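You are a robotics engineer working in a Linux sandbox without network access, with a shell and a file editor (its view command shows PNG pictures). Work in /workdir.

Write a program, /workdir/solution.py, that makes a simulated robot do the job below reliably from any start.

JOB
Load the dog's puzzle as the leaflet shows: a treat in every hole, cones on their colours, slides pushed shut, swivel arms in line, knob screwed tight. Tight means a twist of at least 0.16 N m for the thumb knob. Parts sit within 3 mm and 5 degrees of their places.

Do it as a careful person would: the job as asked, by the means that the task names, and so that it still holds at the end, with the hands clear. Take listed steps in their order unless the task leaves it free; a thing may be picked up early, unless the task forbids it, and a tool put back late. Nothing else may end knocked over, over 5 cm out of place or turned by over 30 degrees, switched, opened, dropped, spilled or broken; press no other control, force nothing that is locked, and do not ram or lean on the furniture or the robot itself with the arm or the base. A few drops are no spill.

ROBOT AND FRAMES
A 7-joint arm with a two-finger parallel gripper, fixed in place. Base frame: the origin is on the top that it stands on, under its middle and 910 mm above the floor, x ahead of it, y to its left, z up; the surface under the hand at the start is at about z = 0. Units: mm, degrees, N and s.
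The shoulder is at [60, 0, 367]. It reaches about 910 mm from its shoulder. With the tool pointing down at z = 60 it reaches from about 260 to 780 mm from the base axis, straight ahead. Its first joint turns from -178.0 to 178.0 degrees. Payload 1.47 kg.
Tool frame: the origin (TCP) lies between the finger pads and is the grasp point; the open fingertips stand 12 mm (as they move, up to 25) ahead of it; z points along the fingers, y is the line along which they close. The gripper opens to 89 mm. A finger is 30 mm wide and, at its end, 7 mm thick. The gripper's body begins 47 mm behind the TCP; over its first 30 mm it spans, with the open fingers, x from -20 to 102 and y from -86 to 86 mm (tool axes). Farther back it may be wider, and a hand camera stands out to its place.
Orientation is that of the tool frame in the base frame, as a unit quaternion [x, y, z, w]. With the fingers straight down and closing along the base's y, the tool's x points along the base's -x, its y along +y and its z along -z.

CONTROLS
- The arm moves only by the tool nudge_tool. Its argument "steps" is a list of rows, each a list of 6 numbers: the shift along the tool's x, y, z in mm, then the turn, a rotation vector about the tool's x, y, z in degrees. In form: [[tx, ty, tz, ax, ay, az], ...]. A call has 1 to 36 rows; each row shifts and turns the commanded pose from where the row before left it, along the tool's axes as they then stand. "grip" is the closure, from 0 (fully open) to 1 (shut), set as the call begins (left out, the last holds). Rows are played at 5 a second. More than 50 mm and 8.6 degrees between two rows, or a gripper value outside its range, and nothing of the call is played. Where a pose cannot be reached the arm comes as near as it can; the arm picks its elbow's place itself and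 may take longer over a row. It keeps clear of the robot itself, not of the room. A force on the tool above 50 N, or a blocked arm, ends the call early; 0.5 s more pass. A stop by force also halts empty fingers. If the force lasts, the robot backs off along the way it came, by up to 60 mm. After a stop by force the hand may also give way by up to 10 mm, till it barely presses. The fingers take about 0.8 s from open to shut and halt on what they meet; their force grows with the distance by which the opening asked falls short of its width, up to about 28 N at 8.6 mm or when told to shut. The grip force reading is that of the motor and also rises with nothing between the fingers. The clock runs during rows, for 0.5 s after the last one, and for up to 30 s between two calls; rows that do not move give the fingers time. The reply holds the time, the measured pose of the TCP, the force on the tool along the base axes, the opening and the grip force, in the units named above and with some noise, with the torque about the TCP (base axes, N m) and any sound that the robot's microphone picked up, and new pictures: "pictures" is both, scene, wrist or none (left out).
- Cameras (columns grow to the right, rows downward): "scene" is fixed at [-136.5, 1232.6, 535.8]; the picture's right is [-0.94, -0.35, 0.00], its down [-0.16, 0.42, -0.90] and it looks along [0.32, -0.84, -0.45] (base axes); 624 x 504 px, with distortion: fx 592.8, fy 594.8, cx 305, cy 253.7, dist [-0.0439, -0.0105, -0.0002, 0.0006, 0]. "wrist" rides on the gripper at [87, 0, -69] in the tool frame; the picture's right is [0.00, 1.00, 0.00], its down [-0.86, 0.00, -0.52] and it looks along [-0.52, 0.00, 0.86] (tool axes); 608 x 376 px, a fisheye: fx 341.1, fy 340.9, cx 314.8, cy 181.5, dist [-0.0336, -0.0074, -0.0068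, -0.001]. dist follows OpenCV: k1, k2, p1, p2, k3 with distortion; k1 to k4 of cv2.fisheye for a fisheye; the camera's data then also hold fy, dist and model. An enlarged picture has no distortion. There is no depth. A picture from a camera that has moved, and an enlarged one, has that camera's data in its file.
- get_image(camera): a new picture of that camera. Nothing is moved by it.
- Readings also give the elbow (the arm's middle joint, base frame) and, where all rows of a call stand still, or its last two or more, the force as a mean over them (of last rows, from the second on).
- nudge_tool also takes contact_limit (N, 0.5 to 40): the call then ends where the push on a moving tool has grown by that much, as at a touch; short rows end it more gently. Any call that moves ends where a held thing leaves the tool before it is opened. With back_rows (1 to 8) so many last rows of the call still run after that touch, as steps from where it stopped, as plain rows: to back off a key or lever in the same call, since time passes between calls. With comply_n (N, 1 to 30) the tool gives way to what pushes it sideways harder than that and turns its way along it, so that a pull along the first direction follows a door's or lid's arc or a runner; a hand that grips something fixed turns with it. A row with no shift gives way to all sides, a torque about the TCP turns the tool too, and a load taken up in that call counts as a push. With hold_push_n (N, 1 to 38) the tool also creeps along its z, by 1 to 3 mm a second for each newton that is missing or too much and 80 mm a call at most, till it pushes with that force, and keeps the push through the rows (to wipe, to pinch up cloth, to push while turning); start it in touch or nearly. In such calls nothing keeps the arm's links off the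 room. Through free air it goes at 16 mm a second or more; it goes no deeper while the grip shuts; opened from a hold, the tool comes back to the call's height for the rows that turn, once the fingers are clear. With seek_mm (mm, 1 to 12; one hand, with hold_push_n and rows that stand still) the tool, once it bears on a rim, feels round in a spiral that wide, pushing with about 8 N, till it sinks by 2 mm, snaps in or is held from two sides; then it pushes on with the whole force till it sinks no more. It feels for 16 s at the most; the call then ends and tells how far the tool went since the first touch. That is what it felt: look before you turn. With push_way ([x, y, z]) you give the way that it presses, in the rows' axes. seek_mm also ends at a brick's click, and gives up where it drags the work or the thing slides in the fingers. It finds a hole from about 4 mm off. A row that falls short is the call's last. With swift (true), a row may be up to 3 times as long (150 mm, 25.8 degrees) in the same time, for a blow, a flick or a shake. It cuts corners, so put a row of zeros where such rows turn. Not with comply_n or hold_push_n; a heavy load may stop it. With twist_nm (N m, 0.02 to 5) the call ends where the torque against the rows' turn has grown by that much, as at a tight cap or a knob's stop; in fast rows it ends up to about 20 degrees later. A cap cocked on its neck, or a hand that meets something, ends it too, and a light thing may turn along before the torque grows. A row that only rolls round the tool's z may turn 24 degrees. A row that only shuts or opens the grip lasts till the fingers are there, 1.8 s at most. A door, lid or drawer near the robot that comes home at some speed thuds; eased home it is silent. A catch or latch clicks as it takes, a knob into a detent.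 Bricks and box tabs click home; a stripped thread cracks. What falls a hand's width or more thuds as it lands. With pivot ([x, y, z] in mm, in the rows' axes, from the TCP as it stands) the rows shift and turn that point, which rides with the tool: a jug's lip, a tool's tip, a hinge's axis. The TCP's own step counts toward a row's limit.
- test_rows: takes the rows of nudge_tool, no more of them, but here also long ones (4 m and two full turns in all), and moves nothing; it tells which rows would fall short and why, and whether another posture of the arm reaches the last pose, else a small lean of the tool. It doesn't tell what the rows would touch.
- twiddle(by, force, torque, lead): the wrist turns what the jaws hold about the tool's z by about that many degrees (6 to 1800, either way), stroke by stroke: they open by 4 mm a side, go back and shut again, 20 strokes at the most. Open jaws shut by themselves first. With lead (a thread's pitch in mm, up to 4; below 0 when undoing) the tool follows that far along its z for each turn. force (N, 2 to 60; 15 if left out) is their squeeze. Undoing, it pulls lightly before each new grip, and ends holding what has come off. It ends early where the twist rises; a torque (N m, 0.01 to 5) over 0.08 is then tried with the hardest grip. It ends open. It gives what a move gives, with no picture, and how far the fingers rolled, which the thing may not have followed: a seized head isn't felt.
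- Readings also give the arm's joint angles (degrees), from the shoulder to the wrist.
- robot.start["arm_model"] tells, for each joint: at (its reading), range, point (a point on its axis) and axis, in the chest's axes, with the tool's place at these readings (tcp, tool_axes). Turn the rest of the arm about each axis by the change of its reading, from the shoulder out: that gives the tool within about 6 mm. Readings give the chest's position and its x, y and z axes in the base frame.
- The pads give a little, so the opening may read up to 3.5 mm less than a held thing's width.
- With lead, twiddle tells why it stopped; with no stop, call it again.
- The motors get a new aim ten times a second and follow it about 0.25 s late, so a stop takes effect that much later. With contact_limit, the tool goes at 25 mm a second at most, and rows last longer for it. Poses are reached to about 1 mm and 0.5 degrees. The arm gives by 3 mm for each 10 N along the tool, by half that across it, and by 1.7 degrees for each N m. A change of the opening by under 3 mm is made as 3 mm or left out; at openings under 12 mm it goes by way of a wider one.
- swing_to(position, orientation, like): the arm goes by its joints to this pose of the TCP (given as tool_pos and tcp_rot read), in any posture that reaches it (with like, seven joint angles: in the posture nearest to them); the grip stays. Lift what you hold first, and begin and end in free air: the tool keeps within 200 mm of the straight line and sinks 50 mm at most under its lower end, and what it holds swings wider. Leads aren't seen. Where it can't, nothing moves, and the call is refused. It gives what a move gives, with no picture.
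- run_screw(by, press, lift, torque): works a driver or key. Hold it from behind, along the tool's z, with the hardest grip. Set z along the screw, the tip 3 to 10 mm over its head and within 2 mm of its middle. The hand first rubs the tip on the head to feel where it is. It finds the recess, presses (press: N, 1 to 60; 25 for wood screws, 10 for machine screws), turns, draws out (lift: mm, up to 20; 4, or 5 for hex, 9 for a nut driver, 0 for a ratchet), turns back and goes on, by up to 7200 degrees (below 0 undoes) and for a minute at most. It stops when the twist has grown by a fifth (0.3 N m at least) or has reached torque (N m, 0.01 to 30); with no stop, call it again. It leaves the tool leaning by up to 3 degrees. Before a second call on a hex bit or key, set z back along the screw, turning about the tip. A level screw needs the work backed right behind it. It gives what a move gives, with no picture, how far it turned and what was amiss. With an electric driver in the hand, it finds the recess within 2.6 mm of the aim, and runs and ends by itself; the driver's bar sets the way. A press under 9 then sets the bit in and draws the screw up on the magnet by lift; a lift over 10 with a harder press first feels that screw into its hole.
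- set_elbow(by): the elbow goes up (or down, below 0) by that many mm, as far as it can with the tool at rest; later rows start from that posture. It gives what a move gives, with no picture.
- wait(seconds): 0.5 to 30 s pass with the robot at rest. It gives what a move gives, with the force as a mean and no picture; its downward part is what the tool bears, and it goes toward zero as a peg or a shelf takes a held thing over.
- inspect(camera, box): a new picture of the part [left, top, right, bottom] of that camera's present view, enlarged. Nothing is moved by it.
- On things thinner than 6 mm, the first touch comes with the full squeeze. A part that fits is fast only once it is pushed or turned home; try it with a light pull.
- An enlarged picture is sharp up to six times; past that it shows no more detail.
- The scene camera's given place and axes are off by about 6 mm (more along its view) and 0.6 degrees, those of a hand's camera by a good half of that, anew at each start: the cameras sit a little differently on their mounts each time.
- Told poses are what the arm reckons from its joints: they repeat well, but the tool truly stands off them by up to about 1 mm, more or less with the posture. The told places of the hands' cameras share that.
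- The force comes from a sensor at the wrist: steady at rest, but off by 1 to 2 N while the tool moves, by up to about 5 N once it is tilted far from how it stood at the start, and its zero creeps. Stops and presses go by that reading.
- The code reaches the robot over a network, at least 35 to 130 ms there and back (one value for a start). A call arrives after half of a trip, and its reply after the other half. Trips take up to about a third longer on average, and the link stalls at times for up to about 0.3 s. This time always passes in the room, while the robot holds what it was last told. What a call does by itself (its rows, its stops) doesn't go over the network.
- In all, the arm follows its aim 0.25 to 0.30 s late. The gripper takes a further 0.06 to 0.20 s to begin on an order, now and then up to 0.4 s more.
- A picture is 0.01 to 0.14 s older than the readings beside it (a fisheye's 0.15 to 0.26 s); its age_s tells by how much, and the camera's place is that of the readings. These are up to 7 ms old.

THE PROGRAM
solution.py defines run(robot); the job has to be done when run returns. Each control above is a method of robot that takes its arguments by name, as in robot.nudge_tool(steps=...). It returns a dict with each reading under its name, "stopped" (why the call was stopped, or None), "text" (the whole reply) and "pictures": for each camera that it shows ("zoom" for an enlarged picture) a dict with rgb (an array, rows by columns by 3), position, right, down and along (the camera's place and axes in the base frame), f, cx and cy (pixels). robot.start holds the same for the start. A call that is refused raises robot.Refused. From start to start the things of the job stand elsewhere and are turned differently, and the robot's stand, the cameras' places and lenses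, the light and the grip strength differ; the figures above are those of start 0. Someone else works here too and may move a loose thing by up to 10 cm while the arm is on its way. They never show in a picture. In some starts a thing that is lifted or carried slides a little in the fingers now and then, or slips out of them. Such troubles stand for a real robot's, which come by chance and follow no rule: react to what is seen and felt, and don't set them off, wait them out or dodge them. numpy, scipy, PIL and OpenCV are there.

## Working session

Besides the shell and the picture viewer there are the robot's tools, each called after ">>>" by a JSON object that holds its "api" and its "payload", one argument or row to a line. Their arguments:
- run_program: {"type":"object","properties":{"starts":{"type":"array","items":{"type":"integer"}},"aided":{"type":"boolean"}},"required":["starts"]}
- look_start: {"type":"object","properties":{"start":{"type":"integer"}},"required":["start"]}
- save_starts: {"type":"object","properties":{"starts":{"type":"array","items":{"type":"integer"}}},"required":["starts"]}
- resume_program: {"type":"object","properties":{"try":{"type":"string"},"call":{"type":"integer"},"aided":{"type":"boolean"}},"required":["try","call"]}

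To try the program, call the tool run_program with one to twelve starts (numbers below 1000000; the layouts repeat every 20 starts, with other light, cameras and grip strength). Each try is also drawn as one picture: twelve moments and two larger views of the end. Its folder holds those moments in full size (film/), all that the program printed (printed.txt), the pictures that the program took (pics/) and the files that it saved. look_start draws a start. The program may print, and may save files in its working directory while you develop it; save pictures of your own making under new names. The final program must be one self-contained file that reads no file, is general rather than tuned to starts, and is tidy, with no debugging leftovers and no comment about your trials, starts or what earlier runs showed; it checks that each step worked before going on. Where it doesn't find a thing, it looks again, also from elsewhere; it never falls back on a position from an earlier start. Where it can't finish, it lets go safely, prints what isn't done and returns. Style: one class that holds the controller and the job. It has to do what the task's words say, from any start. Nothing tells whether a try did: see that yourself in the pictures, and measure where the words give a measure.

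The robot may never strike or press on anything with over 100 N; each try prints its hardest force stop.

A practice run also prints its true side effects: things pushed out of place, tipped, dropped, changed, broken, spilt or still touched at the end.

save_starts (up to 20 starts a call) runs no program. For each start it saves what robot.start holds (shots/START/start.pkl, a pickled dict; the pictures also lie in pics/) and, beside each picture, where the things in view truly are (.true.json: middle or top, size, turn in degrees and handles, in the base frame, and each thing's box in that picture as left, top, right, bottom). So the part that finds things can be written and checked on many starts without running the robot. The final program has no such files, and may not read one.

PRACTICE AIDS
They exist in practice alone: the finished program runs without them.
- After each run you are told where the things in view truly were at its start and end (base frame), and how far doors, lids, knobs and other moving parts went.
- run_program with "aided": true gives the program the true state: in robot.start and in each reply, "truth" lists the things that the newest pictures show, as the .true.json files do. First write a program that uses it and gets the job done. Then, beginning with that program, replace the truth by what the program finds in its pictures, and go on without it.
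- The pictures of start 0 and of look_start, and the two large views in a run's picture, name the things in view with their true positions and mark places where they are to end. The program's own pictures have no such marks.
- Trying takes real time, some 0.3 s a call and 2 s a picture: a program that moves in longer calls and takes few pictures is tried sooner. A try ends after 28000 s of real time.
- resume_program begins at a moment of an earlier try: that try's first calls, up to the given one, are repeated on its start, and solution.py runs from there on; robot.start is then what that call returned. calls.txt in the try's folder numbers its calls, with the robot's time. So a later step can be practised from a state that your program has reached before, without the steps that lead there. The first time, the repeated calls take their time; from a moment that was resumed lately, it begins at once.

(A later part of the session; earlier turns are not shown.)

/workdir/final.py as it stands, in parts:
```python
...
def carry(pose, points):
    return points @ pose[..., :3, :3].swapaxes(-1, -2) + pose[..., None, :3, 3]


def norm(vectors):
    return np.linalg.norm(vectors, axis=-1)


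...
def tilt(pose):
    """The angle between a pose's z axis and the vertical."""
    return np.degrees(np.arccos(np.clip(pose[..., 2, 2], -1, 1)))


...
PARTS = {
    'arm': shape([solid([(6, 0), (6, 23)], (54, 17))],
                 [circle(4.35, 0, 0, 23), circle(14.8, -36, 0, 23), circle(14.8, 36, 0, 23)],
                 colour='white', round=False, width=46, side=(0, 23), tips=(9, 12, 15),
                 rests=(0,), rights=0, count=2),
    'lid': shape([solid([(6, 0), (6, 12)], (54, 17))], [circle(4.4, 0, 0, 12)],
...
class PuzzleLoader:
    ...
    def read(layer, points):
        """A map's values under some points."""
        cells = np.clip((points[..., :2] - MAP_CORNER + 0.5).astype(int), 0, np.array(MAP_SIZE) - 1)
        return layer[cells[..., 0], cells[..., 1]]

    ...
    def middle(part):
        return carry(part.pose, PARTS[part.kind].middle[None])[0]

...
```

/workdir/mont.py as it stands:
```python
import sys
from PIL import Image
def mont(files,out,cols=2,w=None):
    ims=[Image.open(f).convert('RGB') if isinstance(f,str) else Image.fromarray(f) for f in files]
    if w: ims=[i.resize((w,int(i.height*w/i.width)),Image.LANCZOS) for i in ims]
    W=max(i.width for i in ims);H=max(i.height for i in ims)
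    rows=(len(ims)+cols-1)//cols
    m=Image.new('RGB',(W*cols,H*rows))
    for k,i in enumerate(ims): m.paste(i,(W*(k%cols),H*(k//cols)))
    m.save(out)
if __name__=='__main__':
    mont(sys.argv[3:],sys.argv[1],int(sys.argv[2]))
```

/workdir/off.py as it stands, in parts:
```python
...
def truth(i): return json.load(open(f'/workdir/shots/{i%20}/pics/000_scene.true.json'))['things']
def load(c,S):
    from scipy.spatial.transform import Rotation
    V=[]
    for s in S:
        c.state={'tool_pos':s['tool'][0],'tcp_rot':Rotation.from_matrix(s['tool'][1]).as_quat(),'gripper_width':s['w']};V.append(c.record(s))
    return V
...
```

```bash
cd /workdir && cat src/b_see.py
```

```text
    # ---------------------------------------------------------------- pictures

    def eye(self, view):
        """The camera's pose for a picture, with the calibration applied."""
        return view.tool @ self.hand_eye @ view.mount

    def project(self, view, points):
        eye = self.eye(view)
        local = (points - eye[:3, 3]) @ eye[:3, :3]
        if view.fisheye is None:
            scale = 1 / np.maximum(local[..., 2], 1e-3)
        else:
            off_axis = np.hypot(local[..., 0], local[..., 1]) + 1e-9
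            angle = np.arctan2(off_axis, local[..., 2])
            scale = angle * np.polyval(view.fisheye, np.minimum(angle, 1.15) ** 2) / off_axis
        return (view.centre + view.focal * scale[..., None] * local[..., :2]).astype(np.float32)

    def record(self, picture):
        """Keeps a picture together with the state of the hand that took it."""
        camera = shift(*picture['position'])
        camera[:3, :3] = np.c_[picture['right'], picture['down'], picture['along']]
        camera[:3, :3] = Rotation.from_matrix(camera[:3, :3]).as_matrix()
        fisheye = picture.get('model') == 'fisheye'
        tool = self.tool()
        hand = [(tool, body) for body in self.fingers(self.state['gripper_width'])]
        if self.held:
            hand += [(tool @ self.held.offset, body) for body in PARTS[self.held.kind].solids]
        return Record(rgb=picture['rgb'], tool=tool, mount=np.linalg.inv(tool) @ camera,
                      hand=hand, blurs={}, masks=None,
                      centre=np.array([picture['cx'], picture['cy']]),
                      focal=np.array([picture['f'], picture.get('fy', picture['f'])]),
                      fisheye=np.r_[picture['dist'][3::-1], 1] if fisheye else None)

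    def photo(self):
        return self.record(self.robot.get_image(camera='wrist')['pictures']['wrist'])

    def close_up(self, points, margin):
        """An enlarged picture of the given points, or the whole view if they are outside it."""
        self.lens.tool = self.tool()
        pixels = self.project(self.lens, points)
        pad = margin * self.lens.focal[0] / norm(points.mean(0) - self.eye(self.lens)[:3, 3])
        middle = (pixels.min(0) + pixels.max(0)) / 2
        half = max(np.ptp(pixels, axis=0).max() / 2 + pad, 45)
        low = np.maximum(middle - half, 0)
        high = np.minimum(middle + half, self.lens.rgb.shape[1::-1])
        if min(high - low) < 40:
            return self.photo()
        box = [int(edge) for edge in (*low, *high)]
        return self.record(self.robot.inspect(camera='wrist', box=box)['pictures']['zoom'])

    def silhouette(self, view, bodies, grow=0):
        """The pixels that placed convex bodies cover."""
        mask = np.zeros(view.rgb.shape[:2], np.uint8)
        eye = self.eye(view)
        for pose, body in bodies:
            points = carry(pose, body.edges[:, :3])
            points = points[unit(points - eye[:3, 3]) @ eye[:3, 2] > 0.2]
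            if len(points) > 2:
                hull = cv2.convexHull(self.project(view, points).round().astype(np.int32))
                cv2.fillConvexPoly(mask, hull, 1)
        return cv2.dilate(mask, self.disc(grow)) > 0

    @staticmethod
    def disc(radius):
        return cv2.getStructuringElement(cv2.MORPH_ELLIPSE, (2 * radius + 1, 2 * radius + 1))

    def colours(self, view):
        """How much each pixel of a wide picture looks like each material, from 0 to 1.

        Red minus blue in linear light is the main cue, since glare leaves it unchanged.
        """
        if view.masks is None:
            light = (cv2.GaussianBlur(view.rgb.astype(np.float32), (0, 0), 0.8) / 255) ** 2.2
            red, green, blue = np.moveaxis(light * self.balance + 2e-4, 2, 0)
            hue = (green - blue) / np.maximum(red - blue, 1e-4)
            reddish = (hue > 0) & (hue < 0.42) & (red > 1.35 * green)
            plain = reddish & (red < 0.2) & (red > 0.008)
            if plain.mean() > 0.08:
                self.counter_warmth = np.median((red - blue)[plain])
            warmth, bright = (red - blue) / self.counter_warmth, green / self.counter_warmth
            grey = (red < 1.3 * green) & (green < 1.3 * red) & (green < 1.7 * blue)
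            view.masks = {
                'red': (red > 6.5 * green) & (hue < 0.08) & (warmth > 1.5),
                'yellow': (green > 6 * blue) & (hue > 0.4) & (red > green) & (warmth > 3),
                'green': (green > 2.1 * red) & (green > 1.5 * blue),
                'blue': (blue > 2.2 * green) & (green > 1.8 * red),
                'brown': (reddish & (hue > 0.08)) * np.clip((warmth - 1.4) / 1.2, 0, 1),
                'white': grey & (bright > 4.5),
                'black': (abs(warmth) < 0.4) & (bright < 1.1) & (red < 1.6 * green),
                'wood': (hue > 0.38) & (hue < 0.72) & (red > 2.1 * blue) & (warmth > 3),
                'mat': (green > 1.15 * red) & (blue > green) & (blue < 2 * green) & (warmth < -0.4),
                'counter': reddish & (warmth < 2.5),
                'pale': ((bright > 1.0) & (red < 1.7 * green) & (red > 0.8 * green)
                         & (green < 5 * blue) & (blue < 1.25 * green)),
            }
            pale = cv2.morphologyEx(view.masks['pale'].astype(np.uint8), cv2.MORPH_OPEN, self.disc(2))
            view.bulky = cv2.morphologyEx(pale, cv2.MORPH_CLOSE, self.disc(9)) > 0
            robot = view.hand + [(np.eye(4), body) for body in STAND]
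            view.usable = ~self.silhouette(view, robot, 8) & (view.rgb.max(2) > 0)
        return view.masks

    # ---------------------------------------------------------------- fitting models

    @staticmethod
    def hidden(points, eye, bodies):
        """Which points lie behind one of the placed convex bodies."""
        behind = np.zeros(len(points), bool)
        for pose, body in bodies:
            normals = body.normals @ pose[:3, :3].T
            depth = body.offsets - 0.3 - (points - pose[:3, 3]) @ normals.T
            rate = (eye - points) @ normals.T + 1e-9
            enter = np.where(rate < 0, depth / rate, 0).max(1)
            behind |= np.maximum(enter, 0) < np.where(rate > 0, depth / rate, 1).min(1)
        return behind

    def outline(self, model, pose, view, cover):
        """The model's edge points that a picture shows, as rows in the model's frame."""
        eye = self.eye(view)[:3, 3]
        edges = model.edges
        toward = carry(np.linalg.inv(pose), eye[None]) - edges[:, :3]
        left, right = (toward * edges[:, 6:9]).sum(1) > 0, (toward * edges[:, 9:12]).sum(1) > 0
        edges = edges[(left != right) | (left & (edges[:, 13] > 0))]
        points = carry(pose, edges[:, :3])
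        pixels = self.project(view, points)
        inside = ((pixels > 4) & (pixels < np.array(view.rgb.shape[1::-1]) - 5)).all(1)
        own = [(pose, body) for body in model.solids] if len(model.solids) > 1 else []
        return edges[inside][~self.hidden(points[inside], eye, own + view.hand + list(cover))]

    def find_edges(self, view, pose, edges, reach):
        """Seeks a colour step across each edge point, within reach mm."""
        points = carry(pose, edges[:, :3])
        sight = points - self.eye(view)[:3, 3]
        across = np.cross(unit(sight), edges[:, 3:6] @ pose[:3, :3].T)
        length = edges[:, 12] * norm(across)
        across = unit(across)
        pixel = norm(sight).mean() / view.focal[0]
        stride = max(reach / 7, 0.4 * pixel, 0.08)
        blur = max(0, int(round(2 * np.log2(stride / pixel))) + 1)
        if blur not in view.blurs:
            view.blurs[blur] = cv2.GaussianBlur(np.sqrt(view.rgb.astype(np.float32) + 2), (0, 0),
                                                0.7 * 2 ** (blur / 2))
        ticks = np.arange(-9, 10) * stride
        pixels = self.project(view, points[:, None] + ticks[:, None] * across[:, None])
        profile = cv2.remap(view.blurs[blur], pixels, None, cv2.INTER_LINEAR,
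                            borderMode=cv2.BORDER_REPLICATE)
        change = norm(profile[:, 2:] - profile[:, :-2])
        summit = (change[:, 1:-1] >= change[:, :-2]) & (change[:, 1:-1] > change[:, 2:])
        merit = summit * np.sqrt(change[:, 1:-1]) * np.exp(-(np.arange(-7, 8) / 6.5) ** 2)
        row, best = np.arange(len(points)), merit.argmax(1)
        before, peak, after = change[row, best], change[row, best + 1], change[row, best + 2]
        fraction = 0.5 * (before - after) / np.minimum(before - 2 * peak + after, -1e-6)
        offset = ticks[best + 2] + stride * np.clip(fraction, -0.5, 0.5)
        trust = summit[row, best] * np.clip((peak - 0.08) / 0.2, 0, 1)
        return Record(points=points, sight=sight, across=across, offset=offset, trust=trust,
                      length=length, stride=stride, pixel=pixel)

    def fit(self, model, pose, views, reaches=(5, 3, 2, 1.2, 0.8), slack=(9,) * 6, cover=(),
            axes=np.eye(3), calibrate=False):
        """Moves a model until its edges lie on those in the pictures.

        slack is how far the pose may stray, in shifts along and turns about the given axes.
        Returns the pose and the share of the model's visible edges that were found.
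        """
        start, score = pose, 0.0
        basis = np.kron(np.eye(2), axes)
        stiffness = np.diag(np.r_[np.zeros(6), [1 / 64] * 3, [1] * 3] if calibrate
                            else np.r_[np.zeros(6), [1e9] * 6])
        stiffness[:6, :6] = basis @ np.diag(1 / np.square(slack)) @ basis.T
        for reach in reaches:
            seen = [(view, self.outline(model, pose, view, cover)) for view in views]
            found = [(view, self.find_edges(view, pose, edges, reach))
                     for view, edges in seen if len(edges) > 5]
            if not found:
                return pose, 0.0
            slopes = []
            for view, hit in found:
                lever = np.radians(np.cross(hit.points - pose[:3, 3], hit.across))
                swivel = np.radians(np.cross(hit.points - view.tool[:3, 3], hit.across))
                slopes.append(np.c_[hit.across, lever, -hit.across @ view.tool[:3, :3],
                                    -swivel @ view.tool[:3, :3]])
            slopes = np.vstack(slopes)
            offset, trust, length, stride, pixel = (
                np.concatenate([getattr(hit, name) + 0 * hit.offset for _, hit in found])
                for name in ('offset', 'trust', 'length', 'stride', 'pixel'))
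            strayed = np.r_[gap(start, pose), gap(np.eye(4), self.hand_eye) * calibrate]
            change = np.zeros(12)
            for loose in (6, 3, 2, 1.5):
                miss = (offset - slopes @ change) / (loose * stride)
                weight = trust * length / 4 / (1 + miss ** 2) ** 2 / (0.04 + 4 * stride ** 2)
                change = np.linalg.solve((slopes.T * weight) @ slopes + stiffness,
                                         (slopes.T * weight) @ offset - stiffness @ strayed)
            pose = moved(pose, change[:6])
            if calibrate:
                self.hand_eye = step(change[6:]) @ self.hand_eye
            close = np.abs(offset - slopes @ change) < 0.35 + 0.45 * pixel
            score = (length * trust * close).sum() / length.sum()
        return pose, score

    # ---------------------------------------------------------------- maps from above

    @staticmethod
    def grid(pitch, z=0.0):
        """The points of a map of the workspace, rows along x and columns along y."""
        x, y = (corner + np.arange(0, size, pitch) for corner, size in zip(MAP_CORNER, MAP_SIZE))
        return np.stack(np.broadcast_arrays(x[:, None], y, z), -1)

    def from_above(self, views, layers, z, pitch=2):
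        """Blends picture masks on a level plane, trusting steep views most.

        layers(view) gives the masks and the pixels that count. Returns the maps and their weight.
        """
        points = self.grid(pitch, z)
        total, weight = 0, np.zeros(points.shape[:2], np.float32)
        for view in views:
            masks, valid = layers(view)
            eye = self.eye(view)[:3, 3]
            span = (eye[:2, None] + np.array([-1.2, 1.2]) * eye[2] - MAP_CORNER[:, None]) / pitch
            window = tuple(slice(max(int(low), 0), max(int(high), 1)) for low, high in span)
            pixels = self.project(view, points[window])
            layer = np.zeros(weight.shape + (len(masks) + 1,), np.float32)
            for index, mask in enumerate([*masks, True]):
                layer[window + (index,)] = cv2.remap((mask * valid).astype(np.float32), pixels,
                                                     None, cv2.INTER_LINEAR)
            layer[window] *= unit(eye - points[window])[..., 2:] ** 8
            total, weight = total + layer[..., :-1], weight + layer[..., -1]
        return np.moveaxis(total, 2, 0) / (weight + 0.004), weight

    def footprint(self, model, pose, size, corner, pitch, grow=0):
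        """The cells of a map that lie under a placed model, widened by grow mm."""
        cells = (carry(pose, model.corners)[:, :2] - corner) / pitch
        mask = np.zeros(size, np.uint8)
        cv2.fillConvexPoly(mask, cv2.convexHull((8 * cells[:, ::-1]).astype(np.int32)), 1, shift=3)
        return cv2.dilate(mask, self.disc(int(round(grow / pitch)))) > 0

    def matches(self, layer, model, pitch, least):
        """Yields the level poses where a map shows the model's footprint, best first."""
        half = int((norm(model.corners[:, :2]).max() + 12) / pitch)
        patch = (2 * half + 1,) * 2, -half * pitch, pitch
        yaws = [0] if model.round else range(0, 180, 10)
        rows, columns = np.nonzero(layer > 0.3)
        if len(rows) == 0:
            return
        window = np.s_[rows.min():rows.max() + 1, columns.min():columns.max() + 1]
        best, best_yaw = np.zeros(layer.shape, np.float32), np.zeros(layer.shape)
        for yaw in yaws:
            inner, near, far = (self.footprint(model, turn(Z, yaw), *patch, grow)
                                for grow in (0, 3, 10))
            kernel = inner / inner.sum() - 0.9 * (far & ~near) / (far & ~near).sum()
            response = cv2.filter2D(layer[window], -1, kernel, borderType=cv2.BORDER_CONSTANT)
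            best_yaw[window][response > best[window]] = yaw
            best[window] = np.maximum(best[window], response)
        while best.max() > least:
            cell = np.unravel_index(best.argmax(), best.shape)
            pose = shift(*MAP_CORNER + pitch * np.array(cell)) @ turn(Z, best_yaw[cell])
            yield pose, best[cell]
            best[self.footprint(model, pose, best.shape, MAP_CORNER, pitch, 8)] = 0

    def sample(self, views, points):
        """The median colour, in linear light, that pictures show at some points."""
        colours = []
        for view in views:
            pixels = self.project(view, points)[None]
            usable = cv2.remap(view.usable.astype(np.uint8), pixels, None, cv2.INTER_NEAREST)
            colours.append(cv2.remap(view.rgb, pixels, None, cv2.INTER_LINEAR)[usable > 0])
        return (np.median(np.vstack(colours + [np.full((1, 3), 128)]), 0) / 255) ** 2.2

    def spot_base(self, views):
        """The rough pose of the base in wide pictures, or None."""
        (wood,), _ = self.from_above(
            views, lambda view: ([self.colours(view)['wood']], view.usable), DECK, 4)
        wood = cv2.morphologyEx(wood, cv2.MORPH_CLOSE, self.disc(9))
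        for pose, _ in self.matches(wood, BASE, 4, 0.4):
            def redness(side):
                rings = [circle(25, side * 110, y, DECK)[:, :3] for y in (-70, -5, 5, 70)]
                red, green, _ = self.sample(views, carry(pose, np.vstack(rings)))
                return red / green
            return pose @ turn(Z, 0 if redness(-1) > redness(1) else 180)
        return None
```

```bash
cd /workdir && cat src/d_scene.py; cat dbg.py; cat src/x_study.py x_study.py 2>/dev/null
```

```text
    # ---------------------------------------------------------------- finding things

    def sweep(self, stations):
        """Wide pictures from high above, at stations of (bearing, radius, tool pitch)."""
        views = []
        for bearing, radius, pitch in stations:
            pose = (shift(*self.shoulder[:2], 420) @ turn(Z, bearing) @ shift(x=radius)
                    @ turn(Y, -pitch) @ FLIP)
            if self.travel(pose):
                views.append(self.photo())
        return views

    def survey(self, offset=0):
        """Pictures of all the counter within reach: a near round, and a far one where it goes on."""
        bearings = np.arange(-130, 120, 40) + offset
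        if abs(self.state['joint angles'][0] - 110) < abs(self.state['joint angles'][0] + 130):
            bearings = bearings[::-1]
        views = self.sweep((bearing, 440, 12) for bearing in bearings)
        (surface,), _ = self.from_above(views, self.surface, 0, 4)
        surface = surface.repeat(4, 0).repeat(4, 1)
        arc = turn(Z, np.arange(-20, 21))[:, :3, 0] * 590
        far = [bearing for bearing in bearings[::-1] + 20 if self.read(
            surface, carry(shift(*self.shoulder) @ turn(Z, bearing), arc)).mean() > 0.15]
        return views + self.sweep((bearing, 540, 40) for bearing in far)

    def surface(self, view):
        masks = self.colours(view)
        return [masks['counter'] | masks['mat']], view.usable

    def calibrate(self, views):
        """Finds the base, then the camera's true mount from several looks at it."""
        self.base = self.spot_base(views)
        if self.base is None:
            return False
        deck = np.array([(x, y, DECK) for x in range(-60, 61, 6) for y in range(-25, 96, 6)])
        colour = self.sample(views, carry(self.base, deck))
        self.balance = np.clip(BASE_TINT * colour[1] / colour, 0.7, 1.4).astype(np.float32)
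        self.chart(views)
        radial = self.base[:3, 3] - self.shoulder
        spot = (shift(*self.shoulder[:2]) @ turn(Z, heading(radial))
                @ shift(x=max(norm(radial[:2]) + 30, 290)))
        middle = self.base[:3, 3] + DECK * Z
        poses = [spot @ shift(z=200) @ turn(Z, yaw) @ FLIP for yaw in (-135, -45, 45, 135)]
        poses += [self.facing(middle, heading(radial) + yaw, pitch, 330)
                  for yaw, pitch in ((70, 25), (0, -15), (-70, 25))]
        looks = [self.photo() for pose in poses if self.travel(pose)]
        rough = self.spot_base(looks)
        if len(looks) < 4 or rough is None:
            return False
        self.base, score = self.fit(BASE, rough, looks, (12, 12, 8, 8, 5, 5, 3, 2, 1.5, 1, 1),
                                    slack=(30, 30, 0.5, 0.05, 0.05, 10), calibrate=True)
        views += looks
        return score > 0.55

    def facing(self, point, yaw, pitch, distance):
        """Tool poses from which the camera sees a point just above its picture's middle."""
        sight = (self.lens.mount @ turn(X, 7))[:3, 2]
        target = self.lens.mount[:3, 3] + distance * sight
        return shift(*point) @ turn(Z, yaw) @ turn(Y, -pitch) @ FLIP @ shift(*-target)

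    def chart(self, views):
        """Maps the counter and its mats anew from survey pictures."""
        for view in views:
            view.masks = None
        (surface,), _ = self.from_above(views, self.surface, 0, 4)
        (mats,), _ = self.from_above(
            views, lambda view: ([self.colours(view)['mat']], view.usable), MAT_HEIGHT)
        self.ground[:] = 0
        for outline in self.patches(mats > 0.5, 2, 10000):
            cv2.fillConvexPoly(self.ground, outline, MAT_HEIGHT)
        self.tabletop = np.zeros(MAP_SIZE, np.uint8)
        for outline in self.patches(surface > 0.6, 4, 50000, merge=True):
            cv2.fillConvexPoly(self.tabletop, outline, 1)
        self.in_view, self.in_the_open = np.zeros((2,) + mats.shape, bool)
        self.carve(views)

    def patches(self, mask, pitch, least, merge=False):
        """Rectangles, in map cells, round a mask's patches of at least that area."""
        mask = cv2.morphologyEx(mask.astype(np.uint8), cv2.MORPH_OPEN, self.disc(4))
        outlines = [outline * pitch for outline
                    in cv2.findContours(mask, cv2.RETR_EXTERNAL, cv2.CHAIN_APPROX_SIMPLE)[0]
                    if cv2.contourArea(outline) * pitch ** 2 > least]
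        if merge and outlines:
            outlines = [np.vstack(outlines)]
        return [cv2.boxPoints(cv2.minAreaRect(outline)).round().astype(np.int32)
                for outline in outlines]

    def carve(self, views):
        """Bulky things stand where the counter has been hidden by something pale in every view."""
        for view in views:
            self.colours(view)
            (clear,), weight = self.from_above([view], lambda v: ([~v.bulky], v.usable), 5)
            self.in_view |= weight > 0.03
            self.in_the_open |= (weight > 0.03) & (clear > 0.5)
        hidden = self.in_view & ~self.in_the_open & (self.tabletop[::2, ::2] > 0)
        for pose, body in self.bodies():
            hidden &= ~self.footprint(body, pose, hidden.shape, MAP_CORNER, 2, 16)
        hidden = cv2.morphologyEx(hidden.astype(np.uint8), cv2.MORPH_CLOSE, self.disc(3))
        core = ndimage.distance_transform_edt(hidden) > 18
        bulky = (hidden > 0) & (ndimage.distance_transform_edt(~core) < 32) & core.any()
        room = ndimage.distance_transform_edt(~bulky) - ndimage.distance_transform_edt(bulky)
        room = 2 * room if bulky.any() else room + 500
        self.elbow_room = room.astype(np.float32).repeat(2, 0).repeat(2, 1)
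        self.redraw()

    def take_stock(self, views):
        """Brings the list of loose parts up to date wherever these wide pictures show the counter."""
        fixed = [(self.base, body) for body in BASE.solids[1:] + WELLS]
        fixed += [(self.base @ seat.pose, body) for seat in self.seated
                  for body in PARTS[seat.kind].solids]
        names = sorted({model.colour for model in PARTS.values()})

        def layers(view):
            masks, free = self.colours(view), ~self.silhouette(view, fixed, 3)
            return [masks[name] * free for name in names], view.usable

        maps, weight = self.from_above(views, layers, 18)
        maps = dict(zip(names, maps * ((self.elbow_room > -25) & (self.tabletop > 0))[::2, ::2]))
        maps['white'] = cv2.morphologyEx(maps['white'], cv2.MORPH_CLOSE, self.disc(9))
        area = weight.shape, MAP_CORNER, 2
        stock = []
        for kind, model in PARTS.items():
            if model.count == sum(seat.kind == kind for seat in self.seated):
                continue
            known = [part for part in self.loose if part.kind == kind]
            for rough, match in list(self.matches(maps[model.colour], model, 2, 0.3)):
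                part = min(known, key=lambda old: self.apart(old, rough), default=None)
                if part is not None and self.apart(part, rough) < 8 + model.width / 4:
                    known = [old for old in known if old is not part]
                else:
                    part = self.recognise(kind, rough, match, views)
                if part is not None:
                    stock.append(part)
                    for layer in maps.values():
                        layer[self.footprint(model, part.pose, *area, 5)] = 0
            stock += [part for part in known
                      if weight[self.footprint(model, part.pose, *area, 8)].min() < 0.1]
        self.loose = stock
        self.carve(views)

    @staticmethod
    def middle(part):
        return carry(part.pose, PARTS[part.kind].middle[None])[0]

    def apart(self, part, pose):
        return norm((self.middle(part) - pose[:3, 3])[:2])

    def resting(self, model, point, yaw, lean):
        """The pose of a part that lies with its middle over a point."""
        pose = shift(*point[:2]) @ turn(Z, yaw) @ turn(Y, lean) @ shift(*-model.middle)
        floor = self.read(self.ground, point)
        if (abs(carry(np.linalg.inv(self.base), point[None])[0, :2]) < (150, 105)).all():
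            floor = DECK
        return shift(z=floor - carry(pose, model.corners)[:, 2].min()) @ pose

    def recognise(self, kind, rough, match, views):
        """A new loose part, if the edges in the pictures bear out a patch of its colour."""
        model, point = PARTS[kind], rough[:3, 3]
        views = sorted(views, key=lambda view: norm(self.eye(view)[:3, 3] - point))[:5]
        pose, score = self.fit(model, self.resting(model, point, heading(rough[:, 0]), 0), views,
                               (7, 5, 3, 2, 1.5), slack=(9, 9, 3, 4, 4, 15))
        if match + score < 0.9 or score < 0.2:
            return None
        return Record(kind=kind, pose=pose, merit=match + score, misses=0)

    def measure(self, part, views):
        """Fits a part in close pictures, trying the ways in which it can lie; returns the score."""
        model, point = PARTS[part.kind], self.middle(part)
        cover = self.bodies(part)[1:]
        cover = [(pose, body) for pose, body in cover if norm(pose[:3, 3] - point) < 150]
        yaw = heading(part.pose[:, 0])
        rounds = [[part.pose] + [self.resting(model, point, yaw + quarter, 0)
                                 for quarter in ((0, 90) if part.kind == 'slide' else (0,))],
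                  [self.resting(model, point + 4 * side, yaw, 0) for side in (X, Y, -X, -Y)],
                  [self.resting(model, point, yaw, lean) for lean in model.rests[1:]
                   for yaw in range(0, 360, 30)]]
        best = 0.0
        for starts in rounds:
            for start in starts:
                pose, score = self.fit(model, start, views, (6, 4, 3, 2, 1.2, 0.8, 0.6),
                                       slack=(9, 9, 9, 20, 20, 20), cover=cover)
                if score > best:
                    best, part.pose = score, pose
            if best > GOOD_FIT:
                break
        return best

    def viewpoints(self, part, earlier):
        """Tool poses with a clear sight of a part, from a new side if there are earlier views."""
        point = self.middle(part)
        self.redraw(part)
        yaws, pitches = np.meshgrid(np.arange(0, 360, 20), (-10, 5, 20, 35, 50))
        poses = np.vstack([self.facing(point, yaws.ravel(), pitches.ravel(), distance)
                           for distance in (240, 310)])
        joints, reached = self.inverse(poses)
        eyes = (poses @ self.lens.mount)[:, :3, 3]
        sight = point + np.linspace(0.1, 1, 25)[:, None] * (eyes - point)[:, None]
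        cost = (abs(joints - self.state['joint angles']).max(1) / 30 + norm(eyes - point) / 40
                + self.crowding(sight[:, 3:], 10) + 10 * (self.depth(6, sight) > 0))
        for view in earlier:
            cosine = unit(eyes - point) @ unit(self.eye(view)[:3, 3] - point)
            cost += np.maximum(40 - np.degrees(np.arccos(np.clip(cosine, -1, 1))), 0)
        self.redraw()
        cost += self.hazard(joints) + 1e4 * ~reached
        return poses[[index for index in np.argsort(cost)[:5] if reached[index]]]

    def study(self, part):
        """Looks at a loose part from two sides, following it if it has been moved.

        Returns the part as it lies now, with its close pictures, or None.
        """
        views = []
        for _ in range(4):
            if not any(self.travel(pose) for pose in self.viewpoints(part, views)):
                break
            self.take_stock([self.photo()])
            if not any(other is part for other in self.loose):
                near = [other for other in self.loose
                        if other.kind == part.kind and self.apart(other, part.pose) < 130]
                if not near:
                    return None
                part, views = min(near, key=lambda other: self.apart(other, part.pose)), []
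            views.append(self.close_up(carry(part.pose, PARTS[part.kind].corners), 14))
            if len(views) > 1 and self.measure(part, views[-2:]) > FAIR_FIT:
                part.views, part.merit = views[-2:], 2.0
                return part
        part.merit -= 0.5
        return None


# ---- development only
import pickle, time, functools, traceback
np.set_printoptions(precision=1, suppress=True, linewidth=250)
LOG = open('log.txt', 'w'); DEPTH = [0]; VIEWS = []
def brief(v):
    if isinstance(v, np.ndarray):
        if v.shape == (4, 4): return f'<{v[:3,3]} y{heading(v[:,0]):.1f} t{min(tilt(v),180-tilt(v)) if tilt(v)>135 else tilt(v):.1f}>'
        return str(v) if v.size < 13 else f'arr{v.shape}'
    if isinstance(v, Record):
        if hasattr(v, 'rgb'): return f'v{v.n}'
        if hasattr(v, 'name'): return v.name
        if hasattr(v, 'corners'): return getattr(v, 'colour', 'body')
        return '{' + ' '.join(f'{k}={brief(x)}' for k, x in vars(v).items() if k in ('kind', 'pose', 'offset', 'cost', 'direct', 'merit', 'hold')) + '}'
    if isinstance(v, (list, tuple)): return '[' + ','.join(brief(x) for x in v[:8]) + ']'
    if isinstance(v, (float, np.floating)): return f'{v:.2f}'
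    return str(v)[:60]
def log(*a): print('  ' * DEPTH[0], *a, file=LOG, flush=True, sep='')
def traced(name, head=False):
    f = getattr(PuzzleLoader, name, None)
    if f is None: return
    @functools.wraps(f)
    def g(self, *a, **k):
        t = time.process_time()
        args = ' '.join([brief(x) for x in a] + [f'{n}={brief(x)}' for n, x in k.items() if n not in ('cover', 'axes', 'slack')])
        if head: log(f'>{name} {args} @{self.state["t"]} #{CALLS[0]}'); DEPTH[0] += 1
        try: r = f(self, *a, **k)
        finally: DEPTH[0] -= head
        log(f'<{name} ' if head else f'{name} {args} ', '-> ', brief(r), f' ({time.process_time()-t:.1f})')
        return r
    setattr(PuzzleLoader, name, g)
CALLS = [0]
class Spy:
    def __init__(s, r): s.r = r; s.start = r.start; s.Refused = r.Refused
    def __getattr__(s, n):
        def g(**k):
            try: r = getattr(s.r, n)(**k)
            except s.r.Refused as e: log(f'!! {n} refused {np.array(k.get("position",0))} {np.array(k.get("like",0))} {str(e)[:200]}'); raise
            CALLS[0] += 1
            extra = [l for l in r['text'].split('\n') if any(w in l for w in ('sound', 'heard', 'microphone', 'thud', 'click'))]
            if r.get('stopped') or extra or 'grip' in k or n == 'twiddle':
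                log(f'. #{CALLS[0]} {n} g={k.get("grip",-1):.2f} {r.get("tool_pos")} F{r.get("ft_force")} w{r.get("gripper_width")} {r.get("grasp_force")}N {(r.get("stopped") or "")[:110]} {extra or ""} {r.get("fingers rolled","")}')
            return r
        return g
_record = PuzzleLoader.record
def record(self, picture):
    v = _record(self, picture); v.n = len(VIEWS)
    VIEWS.append(None)
    pickle.dump(dict(pic=picture, state={k: self.state[k] for k in ('tool_pos', 'tcp_rot', 'gripper_width', 'joint angles')}, held=self.held and dict(kind=self.held.kind, offset=self.held.offset), hand_eye=self.hand_eye, base=self.base, balance=self.balance, call=CALLS[0],
                     loose=[dict(kind=p.kind, pose=p.pose) for p in self.loose], seated=[getattr(s, 'name', '') for s in self.seated]), open(f'v{v.n:03d}.pkl', 'wb'))
    return v
PuzzleLoader.record = record
for n in 'survey calibrate study fetch pick put place_on_seat set_aside find_base tighten final_check prepare load'.split(): traced(n, True)
for n in 'travel measure recognise plan see_base see_held sits lower push_shut spare_spot put_pose straighten'.split(): traced(n)
def run(robot):
    c = PuzzleLoader(Spy(robot))
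    c.line(shift(z=420 - c.aim[2, 3]) @ c.aim)
    views = c.survey(); ok = c.calibrate(views); c.chart(views); c.take_stock(views)
    print(ok, len(views), brief(c.base), gap(np.eye(4), c.hand_eye).round(2).tolist(), ''.join(p.kind[0] for p in c.loose), c.state['t'])
    pickle.dump(dict(room=c.elbow_room[::2,::2].astype(np.float16), ground=c.ground[::2,::2].astype(np.uint8), n=len(views)), open('maps.pkl', 'wb'))
    parts = sorted([p for k in PARTS for p in c.likeliest(k)], key=lambda p: heading(p.pose[:3, 3] - c.shoulder))
    res = []
    for p in parts:
        r = c.study(p); res.append(r and dict(kind=r.kind, pose=r.pose, views=[v.n for v in r.views]))
    pickle.dump(res, open('res.pkl', 'wb'))
    print(len(parts), sum(r is None for r in res), c.state['t'], time.process_time())
```

```bash
cd /workdir; cat off.py; cat t4.py; ls runs runs/010_start6 | head -150
```

```text
import numpy as np,pickle,glob,json,cv2,time
from mont import mont
np.set_printoptions(precision=2,suppress=True,linewidth=200)
def survey(i): return pickle.load(open(glob.glob(f'/workdir/runs/00[56]_start{i}/shots.pkl')[0],'rb'))
def truth(i): return json.load(open(f'/workdir/shots/{i%20}/pics/000_scene.true.json'))['things']
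def load(c,S):
    from scipy.spatial.transform import Rotation
    V=[]
    for s in S:
        c.state={'tool_pos':s['tool'][0],'tcp_rot':Rotation.from_matrix(s['tool'][1]).as_quat(),'gripper_width':s['w']};V.append(c.record(s))
    return V
def draw(c,v,model,pose,cover=(),k=1,col=(0,255,0),im=None):
    if im is None: im=cv2.resize((255*(v.rgb/255.)**.6).astype(np.uint8),None,fx=k,fy=k,interpolation=cv2.INTER_CUBIC)
    e=c.outline(model,pose,v,cover)
    for u in (c.project(v,e[:,:3]@pose[:3,:3].T+pose[:3,3])+.5)*k-.5: cv2.circle(im,(int(u[0]*8),int(u[1]*8)),8,col,-1,cv2.LINE_AA,3)
    return im
from off import *
import sys
exec(open('final.py').read())
class Rb:
    def __init__(s,i): s.start=pickle.load(open(f'/workdir/shots/{i%20}/start.pkl','rb'))
c=PuzzleLoader(Rb(6));st=c.state
print(c.forward(np.array([st['joint angles']]))[0],c.tool())
P=np.array([shift(400,100,50)@turn(Z,y)@turn(Y,p)@FLIP for y in range(0,360,15) for p in range(-45,46,15)])
t=time.time();q,ok=c.inverse(P);print(ok.mean(),time.time()-t,q[:7])
t=time.time();print(c.hazard(q)[:7],time.time()-t,[len(x) for x in c.hand_points(30)])
V=load(c,survey(6));c.base=c.spot_base(V);c.hand_eye=step([-5.3,-1.2,7.3,-.39,.21,-.02])
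t=time.time();c.chart(V);print(time.time()-t);c.take_stock(V);print(time.time()-t)
for p in c.loose: print(p.kind,p.pose[:3,3],tilt(p.pose).round(),round(p.merit,2))
runs:
002_start0
003_start0
004_start0
005_start0
005_start1
005_start2
005_start3
005_start4
005_start5
005_start6
005_start7
005_start8
005_start9
006_start10
006_start11
006_start12
006_start13
006_start14
006_start15
006_start16
006_start17
006_start18
006_start19
007_start6
008_start6
009_start6
010_start6

runs/010_start6:
calls.txt
film
film.png
log.txt
maps.pkl
pics
printed.txt
res.pkl
solution.py
v000.pkl
v001.pkl
v002.pkl
v003.pkl
v004.pkl
v005.pkl
v006.pkl
v007.pkl
v008.pkl
v009.pkl
v010.pkl
v011.pkl
v012.pkl
v013.pkl
v014.pkl
v015.pkl
v016.pkl
v017.pkl
v018.pkl
v019.pkl
v020.pkl
v021.pkl
v022.pkl
v023.pkl
v024.pkl
v025.pkl
v026.pkl
v027.pkl
v028.pkl
v029.pkl
v030.pkl
v031.pkl
v032.pkl
v033.pkl
v034.pkl
v035.pkl
v036.pkl
v037.pkl
v038.pkl
v039.pkl
v040.pkl
v041.pkl
v042.pkl
v043.pkl
v044.pkl
v045.pkl
v046.pkl
v047.pkl
v048.pkl
v049.pkl
v050.pkl
v051.pkl
v052.pkl
v053.pkl
v054.pkl
v055.pkl
v056.pkl
v057.pkl
v058.pkl
v059.pkl
v060.pkl
v061.pkl
v062.pkl
v063.pkl
v064.pkl
v065.pkl
v066.pkl
v067.pkl
v068.pkl
v069.pkl
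v070.pkl
v071.pkl
v072.pkl
v073.pkl
v074.pkl
v075.pkl
v076.pkl
v077.pkl
v078.pkl
v079.pkl
v080.pkl
v081.pkl
v082.pkl
v083.pkl
v084.pkl
v085.pkl
v086.pkl
v087.pkl
v088.pkl
v089.pkl
v090.pkl
v091.pkl
v092.pkl
v093.pkl
v094.pkl
v095.pkl
v096.pkl
v097.pkl
v098.pkl
```

```bash
cd /workdir && grep -v recognise runs/010_start6/log.txt | cut -c1-200 | sed -n 30,120p
```

```text
  travel <[ 367.6 -240.8  138. ] y-160.0 t35.0> -> True (0.0)
  measure {kind=lid pose=<[ 294.9 -266.3    3.2] y85.2 t5.4> merit=1.35} [v24,v26] -> 0.80 (0.1)
<study -> {kind=lid pose=<[ 296.7 -263.6    9.5] y83.9 t8.7> merit=2.00} (1.4)
>study {kind=arm pose=<[ 207.4 -108.4    8.4] y90.7 t0.9> merit=1.38} @66.3 #52
  travel <[279.4 -82.7 148.7] y-160.0 t35.0> -> True (0.0)
  travel <[ 214.4 -144.5  165.1] y-80.0 t10.0> -> True (0.0)
  measure {kind=arm pose=<[ 207.4 -108.4    8.4] y90.7 t0.9> merit=1.38} [v28,v30] -> 0.93 (0.1)
<study -> {kind=arm pose=<[ 204.7 -106.8    8.8] y90.4 t0.3> merit=2.00} (1.7)
>study {kind=slide pose=<[ 475.1 -271.6   -2.7] y57.4 t3.0> merit=0.91} @73.0 #58
  travel <[ 445.  -245.4  155.5] y-40.0 t20.0> -> True (0.0)
  travel <[ 438.7 -272.7  156.5] y180.0 t10.0> -> True (0.0)
  measure {kind=slide pose=<[ 475.1 -271.6   -2.7] y57.4 t3.0> merit=0.91} [v32,v34] -> 0.78 (0.1)
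<study -> {kind=slide pose=<[ 475.6 -272.    -0.6] y148.1 t0.2> merit=2.00} (1.5)
>study {kind=arm pose=<[ 400.7 -125.2    9.2] y165.2 t1.1> merit=1.65} @79.2 #64
  travel <[ 402.7 -125.   170.5] y-160.0 t5.0> -> True (0.0)
  travel <[420.  -19.5 125.3] y-100.0 t130.0> -> True (0.0)
  measure {kind=arm pose=<[ 400.7 -125.2    9.2] y165.2 t1.1> merit=1.65} [v36,v38] -> 0.86 (0.1)
<study -> {kind=arm pose=<[ 399.  -126.    10.6] y165.0 t0.8> merit=2.00} (1.7)
>study {kind=slide pose=<[479.5 -39.8  -2.3] y63.9 t1.4> merit=1.23} @83.8 #70
  travel <[466.7  35.9 140.5] y-80.0 t35.0> -> True (0.0)
  travel <[451.5 -63.8 156.9] y-140.0 t10.0> -> True (0.0)
  measure {kind=slide pose=<[479.5 -39.8  -2.3] y63.9 t1.4> merit=1.23} [v40,v42] -> 0.77 (0.2)
<study -> {kind=slide pose=<[476.7 -40.4   0.5] y63.4 t0.6> merit=2.00} (2.0)
>study {kind=treat pose=<[452.1 293.2   0.8] y-0.8 t2.9> merit=1.38} @89.1 #76
  travel <[434.  260.5 153.9] y-120.0 t10.0> -> True (0.1)
  travel <[414.2 359.4 137.5] y-60.0 t35.0> -> True (0.0)
  measure {kind=treat pose=<[452.1 293.2   0.8] y-0.8 t2.9> merit=1.38} [v44,v46] -> 0.95 (0.1)
<study -> {kind=treat pose=<[453.3 292.7   0.8] y-2.3 t0.5> merit=2.00} (1.8)
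>study {kind=treat pose=<[471.8 354.    1.1] y0.0 t2.3> merit=1.46} @95.6 #82
  travel <[413.3 403.5 137.8] y-40.0 t35.0> -> True (0.0)
  travel <[434.  287.5 212.2] y-120.0 t10.0> -> True (0.0)
  measure {kind=treat pose=<[471.8 354.    1.1] y0.0 t2.3> merit=1.46} [v48,v50] -> 0.92 (0.1)
<study -> {kind=treat pose=<[473.5 354.6   1.7] y-7.4 t1.0> merit=2.00} (1.9)
>study {kind=green pose=<[509.7 593.9   2.1] y1.6 t4.3> merit=1.88} @100.5 #88
  travel <[434.3 596.1 155.8] y0.0 t35.0> -> True (0.1)
  travel <[505.1 558.9 172.2] y-100.0 t10.0> -> True (0.2)
  measure {kind=green pose=<[509.7 593.9   2.1] y1.6 t4.3> merit=1.88} [v52,v54] -> 0.94 (0.1)
<study -> {kind=green pose=<[507.9 593.8   2.9] y7.5 t0.9> merit=2.00} (2.0)
>study {kind=treat pose=<[300.2 343.8  -0.6] y-0.4 t2.6> merit=1.51} @110.1 #96
  travel <[287.8 419.  136.2] y-80.0 t35.0> -> True (0.0)
  travel <[307.5 307.2 152.6] y-80.0 t10.0> -> True (0.0)
  measure {kind=treat pose=<[300.2 343.8  -0.6] y-0.4 t2.6> merit=1.51} [v56,v58] -> 0.95 (0.1)
<study -> {kind=treat pose=<[301.1 344.4   0.2] y-0.2 t0.2> merit=2.00} (1.5)
>study {kind=blue pose=<[430.  641.1  10.3] y-2.0 t3.6> merit=1.60} @115.3 #102
  travel <[422.7 604.6 180.5] y-100.0 t10.0> -> True (0.0)
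  travel <[290.6 641.8 202.8] y0.0 t130.0> -> True (0.2)
  measure {kind=blue pose=<[430.  641.1  10.3] y-2.0 t3.6> merit=1.60} [v60,v62] -> 0.92 (0.1)
<study -> {kind=blue pose=<[425.9 638.   13.3] y-3.5 t1.5> merit=2.00} (2.0)
>study {kind=yellow pose=<[286.5 451.7  11.9] y2.0 t2.4> merit=1.59} @121.5 #108
  travel <[228.  502.4 165.6] y-40.0 t35.0> -> True (0.1)
  travel <[293.2 416.5 182. ] y-80.0 t10.0> -> True (0.0)
  measure {kind=yellow pose=<[286.5 451.7  11.9] y2.0 t2.4> merit=1.59} [v64,v66] -> 0.95 (0.1)
<study -> {kind=yellow pose=<[287.6 454.3  12.5] y2.4 t0.7> merit=2.00} (1.9)
>study {kind=treat pose=<[233.6 368.9  -1.9] y1.2 t1.7> merit=1.53} @126.8 #114
  travel <[233.4 370.8 155.9] y-60.0 t5.0> -> True (0.0)
  travel <[133.2 406.2 110.7] y-20.0 t130.0> -> True (0.0)
  measure {kind=treat pose=<[233.6 368.9  -1.9] y1.2 t1.7> merit=1.53} [v68,v70] -> 0.98 (0.1)
<study -> {kind=treat pose=<[236.  369.2   0.5] y4.6 t0.5> merit=2.00} (1.6)
>study {kind=treat pose=<[265.  660.4  10.3] y-0.7 t1.7> merit=1.45} @131.4 #120
  travel <[163.7 624.4 122.9] y20.0 t130.0> -> True (0.0)
  travel <[283.8 628.8 163.5] y-60.0 t10.0> -> True (0.0)
  measure {kind=treat pose=<[265.  660.4  10.3] y-0.7 t1.7> merit=1.45} [v72,v74] -> 0.99 (0.1)
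<study -> {kind=treat pose=<[262.8 657.1  10.8] y-3.4 t0.3> merit=2.00} (1.5)
>study {kind=treat pose=<[197.4 582.7   9.9] y0.9 t4.0> merit=1.37} @136.9 #126
  travel <[196.8 584.  167.7] y-40.0 t5.0> -> True (0.0)
  travel <[ 97.2 619.6 122.5] y-20.0 t130.0> -> True (0.0)
  measure {kind=treat pose=<[197.4 582.7   9.9] y0.9 t4.0> merit=1.37} [v76,v78] -> 0.97 (0.1)
<study -> {kind=treat pose=<[195.7 580.2  10.9] y7.2 t0.6> merit=2.00} (1.6)
>study {kind=treat pose=<[142.4 744.5   0.2] y0.2 t1.4> merit=1.32} @141.5 #132
  travel <[ 70.2 718.8 137. ] y20.0 t35.0> -> True (0.0)
  travel <[171.  721.1 153.4] y-40.0 t10.0> -> True (0.0)
  measure {kind=treat pose=<[142.4 744.5   0.2] y0.2 t1.4> merit=1.32} [v80,v82] -> 0.97 (0.1)
<study -> {kind=treat pose=<[141.8 741.8   1.1] y-3.9 t0.4> merit=2.00} (1.4)
>study {kind=treat pose=<[ 76.6 302.2  -2.4] y3.9 t1.5> merit=1.37} @146.3 #138
  travel <[ 23.5 395.2 110.2] y-60.0 t130.0> -> True (0.0)
  travel <[ 76.9 303.9 155.4] y-80.0 t5.0> -> True (0.0)
  measure {kind=treat pose=<[ 76.6 302.2  -2.4] y3.9 t1.5> merit=1.37} [v84,v86] -> 0.94 (0.1)
<study -> {kind=treat pose=<[ 76.  303.9   0.7] y8.3 t1.0> merit=2.00} (1.4)
>study {kind=treat pose=<[ 77.2 372.2   1.3] y0.4 t2.6> merit=1.13} @152.0 #144
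  travel <[ 77.8 373.9 159.1] y-80.0 t5.0> -> True (0.0)
  travel <[ 24.4 465.1 113.9] y-60.0 t130.0> -> True (0.0)
  measure {kind=treat pose=<[ 77.2 372.2   1.3] y0.4 t2.6> merit=1.13} [v88,v90] -> 0.96 (0.2)
<study -> {kind=treat pose=<[ 72.9 369.4   0.7] y6.3 t0.4> merit=2.00} (1.5)
>study {kind=treat pose=<[ 42.8 604.2  -5. ] y0.3 t2.0> merit=1.22} @156.9 #150
  travel <[ 12.1 630.5 147.2] y-40.0 t20.0> -> True (0.0)
  travel <[ 23.7 635.5 148.2] y120.0 t10.0> -> True (0.0)
  measure {kind=treat pose=<[ 42.8 604.2  -5. ] y0.3 t2.0> merit=1.22} [v92,v94] -> 0.75 (0.2)
<study -> {kind=treat pose=<[ 42.8 602.7  -0.3] y0.3 t4.4> merit=2.00} (1.4)
>study {kind=red pose=<[ -1.5 443.8  -2.9] y-1.2 t2.9> merit=1.53} @164.0 #156
  travel <[ -7.4 480.6 167.2] y100.0 t10.0> -> True (0.0)
  travel <[ 34.1 457.6 167.2] y20.0 t10.0> -> True (0.0)
```

```bash
cd /workdir && cat > cmp.py <<'E'
from off import *
import sys
exec(open('final.py').read())
d=sys.argv[1]; i=int(d.split('start')[1].strip('/'))
R=pickle.load(open(d+'/res.pkl','rb')); T=truth(i)
print(T[0]); print(T[1])
for r in R:
    if r is None: print(None); continue
    m=carry(r['pose'],PARTS[r['kind']].middle[None])[0]
    t=min(T[1:],key=lambda t:norm(np.array(t.get('middle',t.get('top')))[:2]-m[:2]))
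    p=np.array(t.get('middle',t.get('top')))
    if norm((p-m)[:2])<20: print(r['kind'],m,t['name'][:20],m-p,round(tilt(r['pose']),1))
E
python cmp.py runs/010_start6
```

```text
{'name': 'dog puzzle base', 'centre': [313.0, 128.0, 52.0], 'size': [300.0, 210.0, 104.0], 'yaw': -89.0, 'tilt': 0, 'foot_top_z': [0.0, 105.0], 'box': [249, 211, 398, 297]}
{'name': 'dog treat', 'centre': [42.0, 601.0, 8.0], 'size': [22.0, 22.0, 16.0], 'yaw': 11.0, 'tilt': 0, 'foot_top_z': [0.0, 16.0], 'box': [236, 390, 253, 410]}Traceback (most recent call last):
  File "/workdir/cmp.py", line 10, in <module>
    t=min(T[1:],key=lambda t:norm(np.array(t.get('middle',t.get('top')))[:2]-m[:2]))
  File "/workdir/cmp.py", line 10, in <lambda>
    t=min(T[1:],key=lambda t:norm(np.array(t.get('middle',t.get('top')))[:2]-m[:2]))
                                  ~~~~~~~~~~~~~~~~~~~~~~~~~~~~~~~~~~~~~~^^^^
IndexError: too many indices for array: array is 0-dimensional, but 1 were indexed
```

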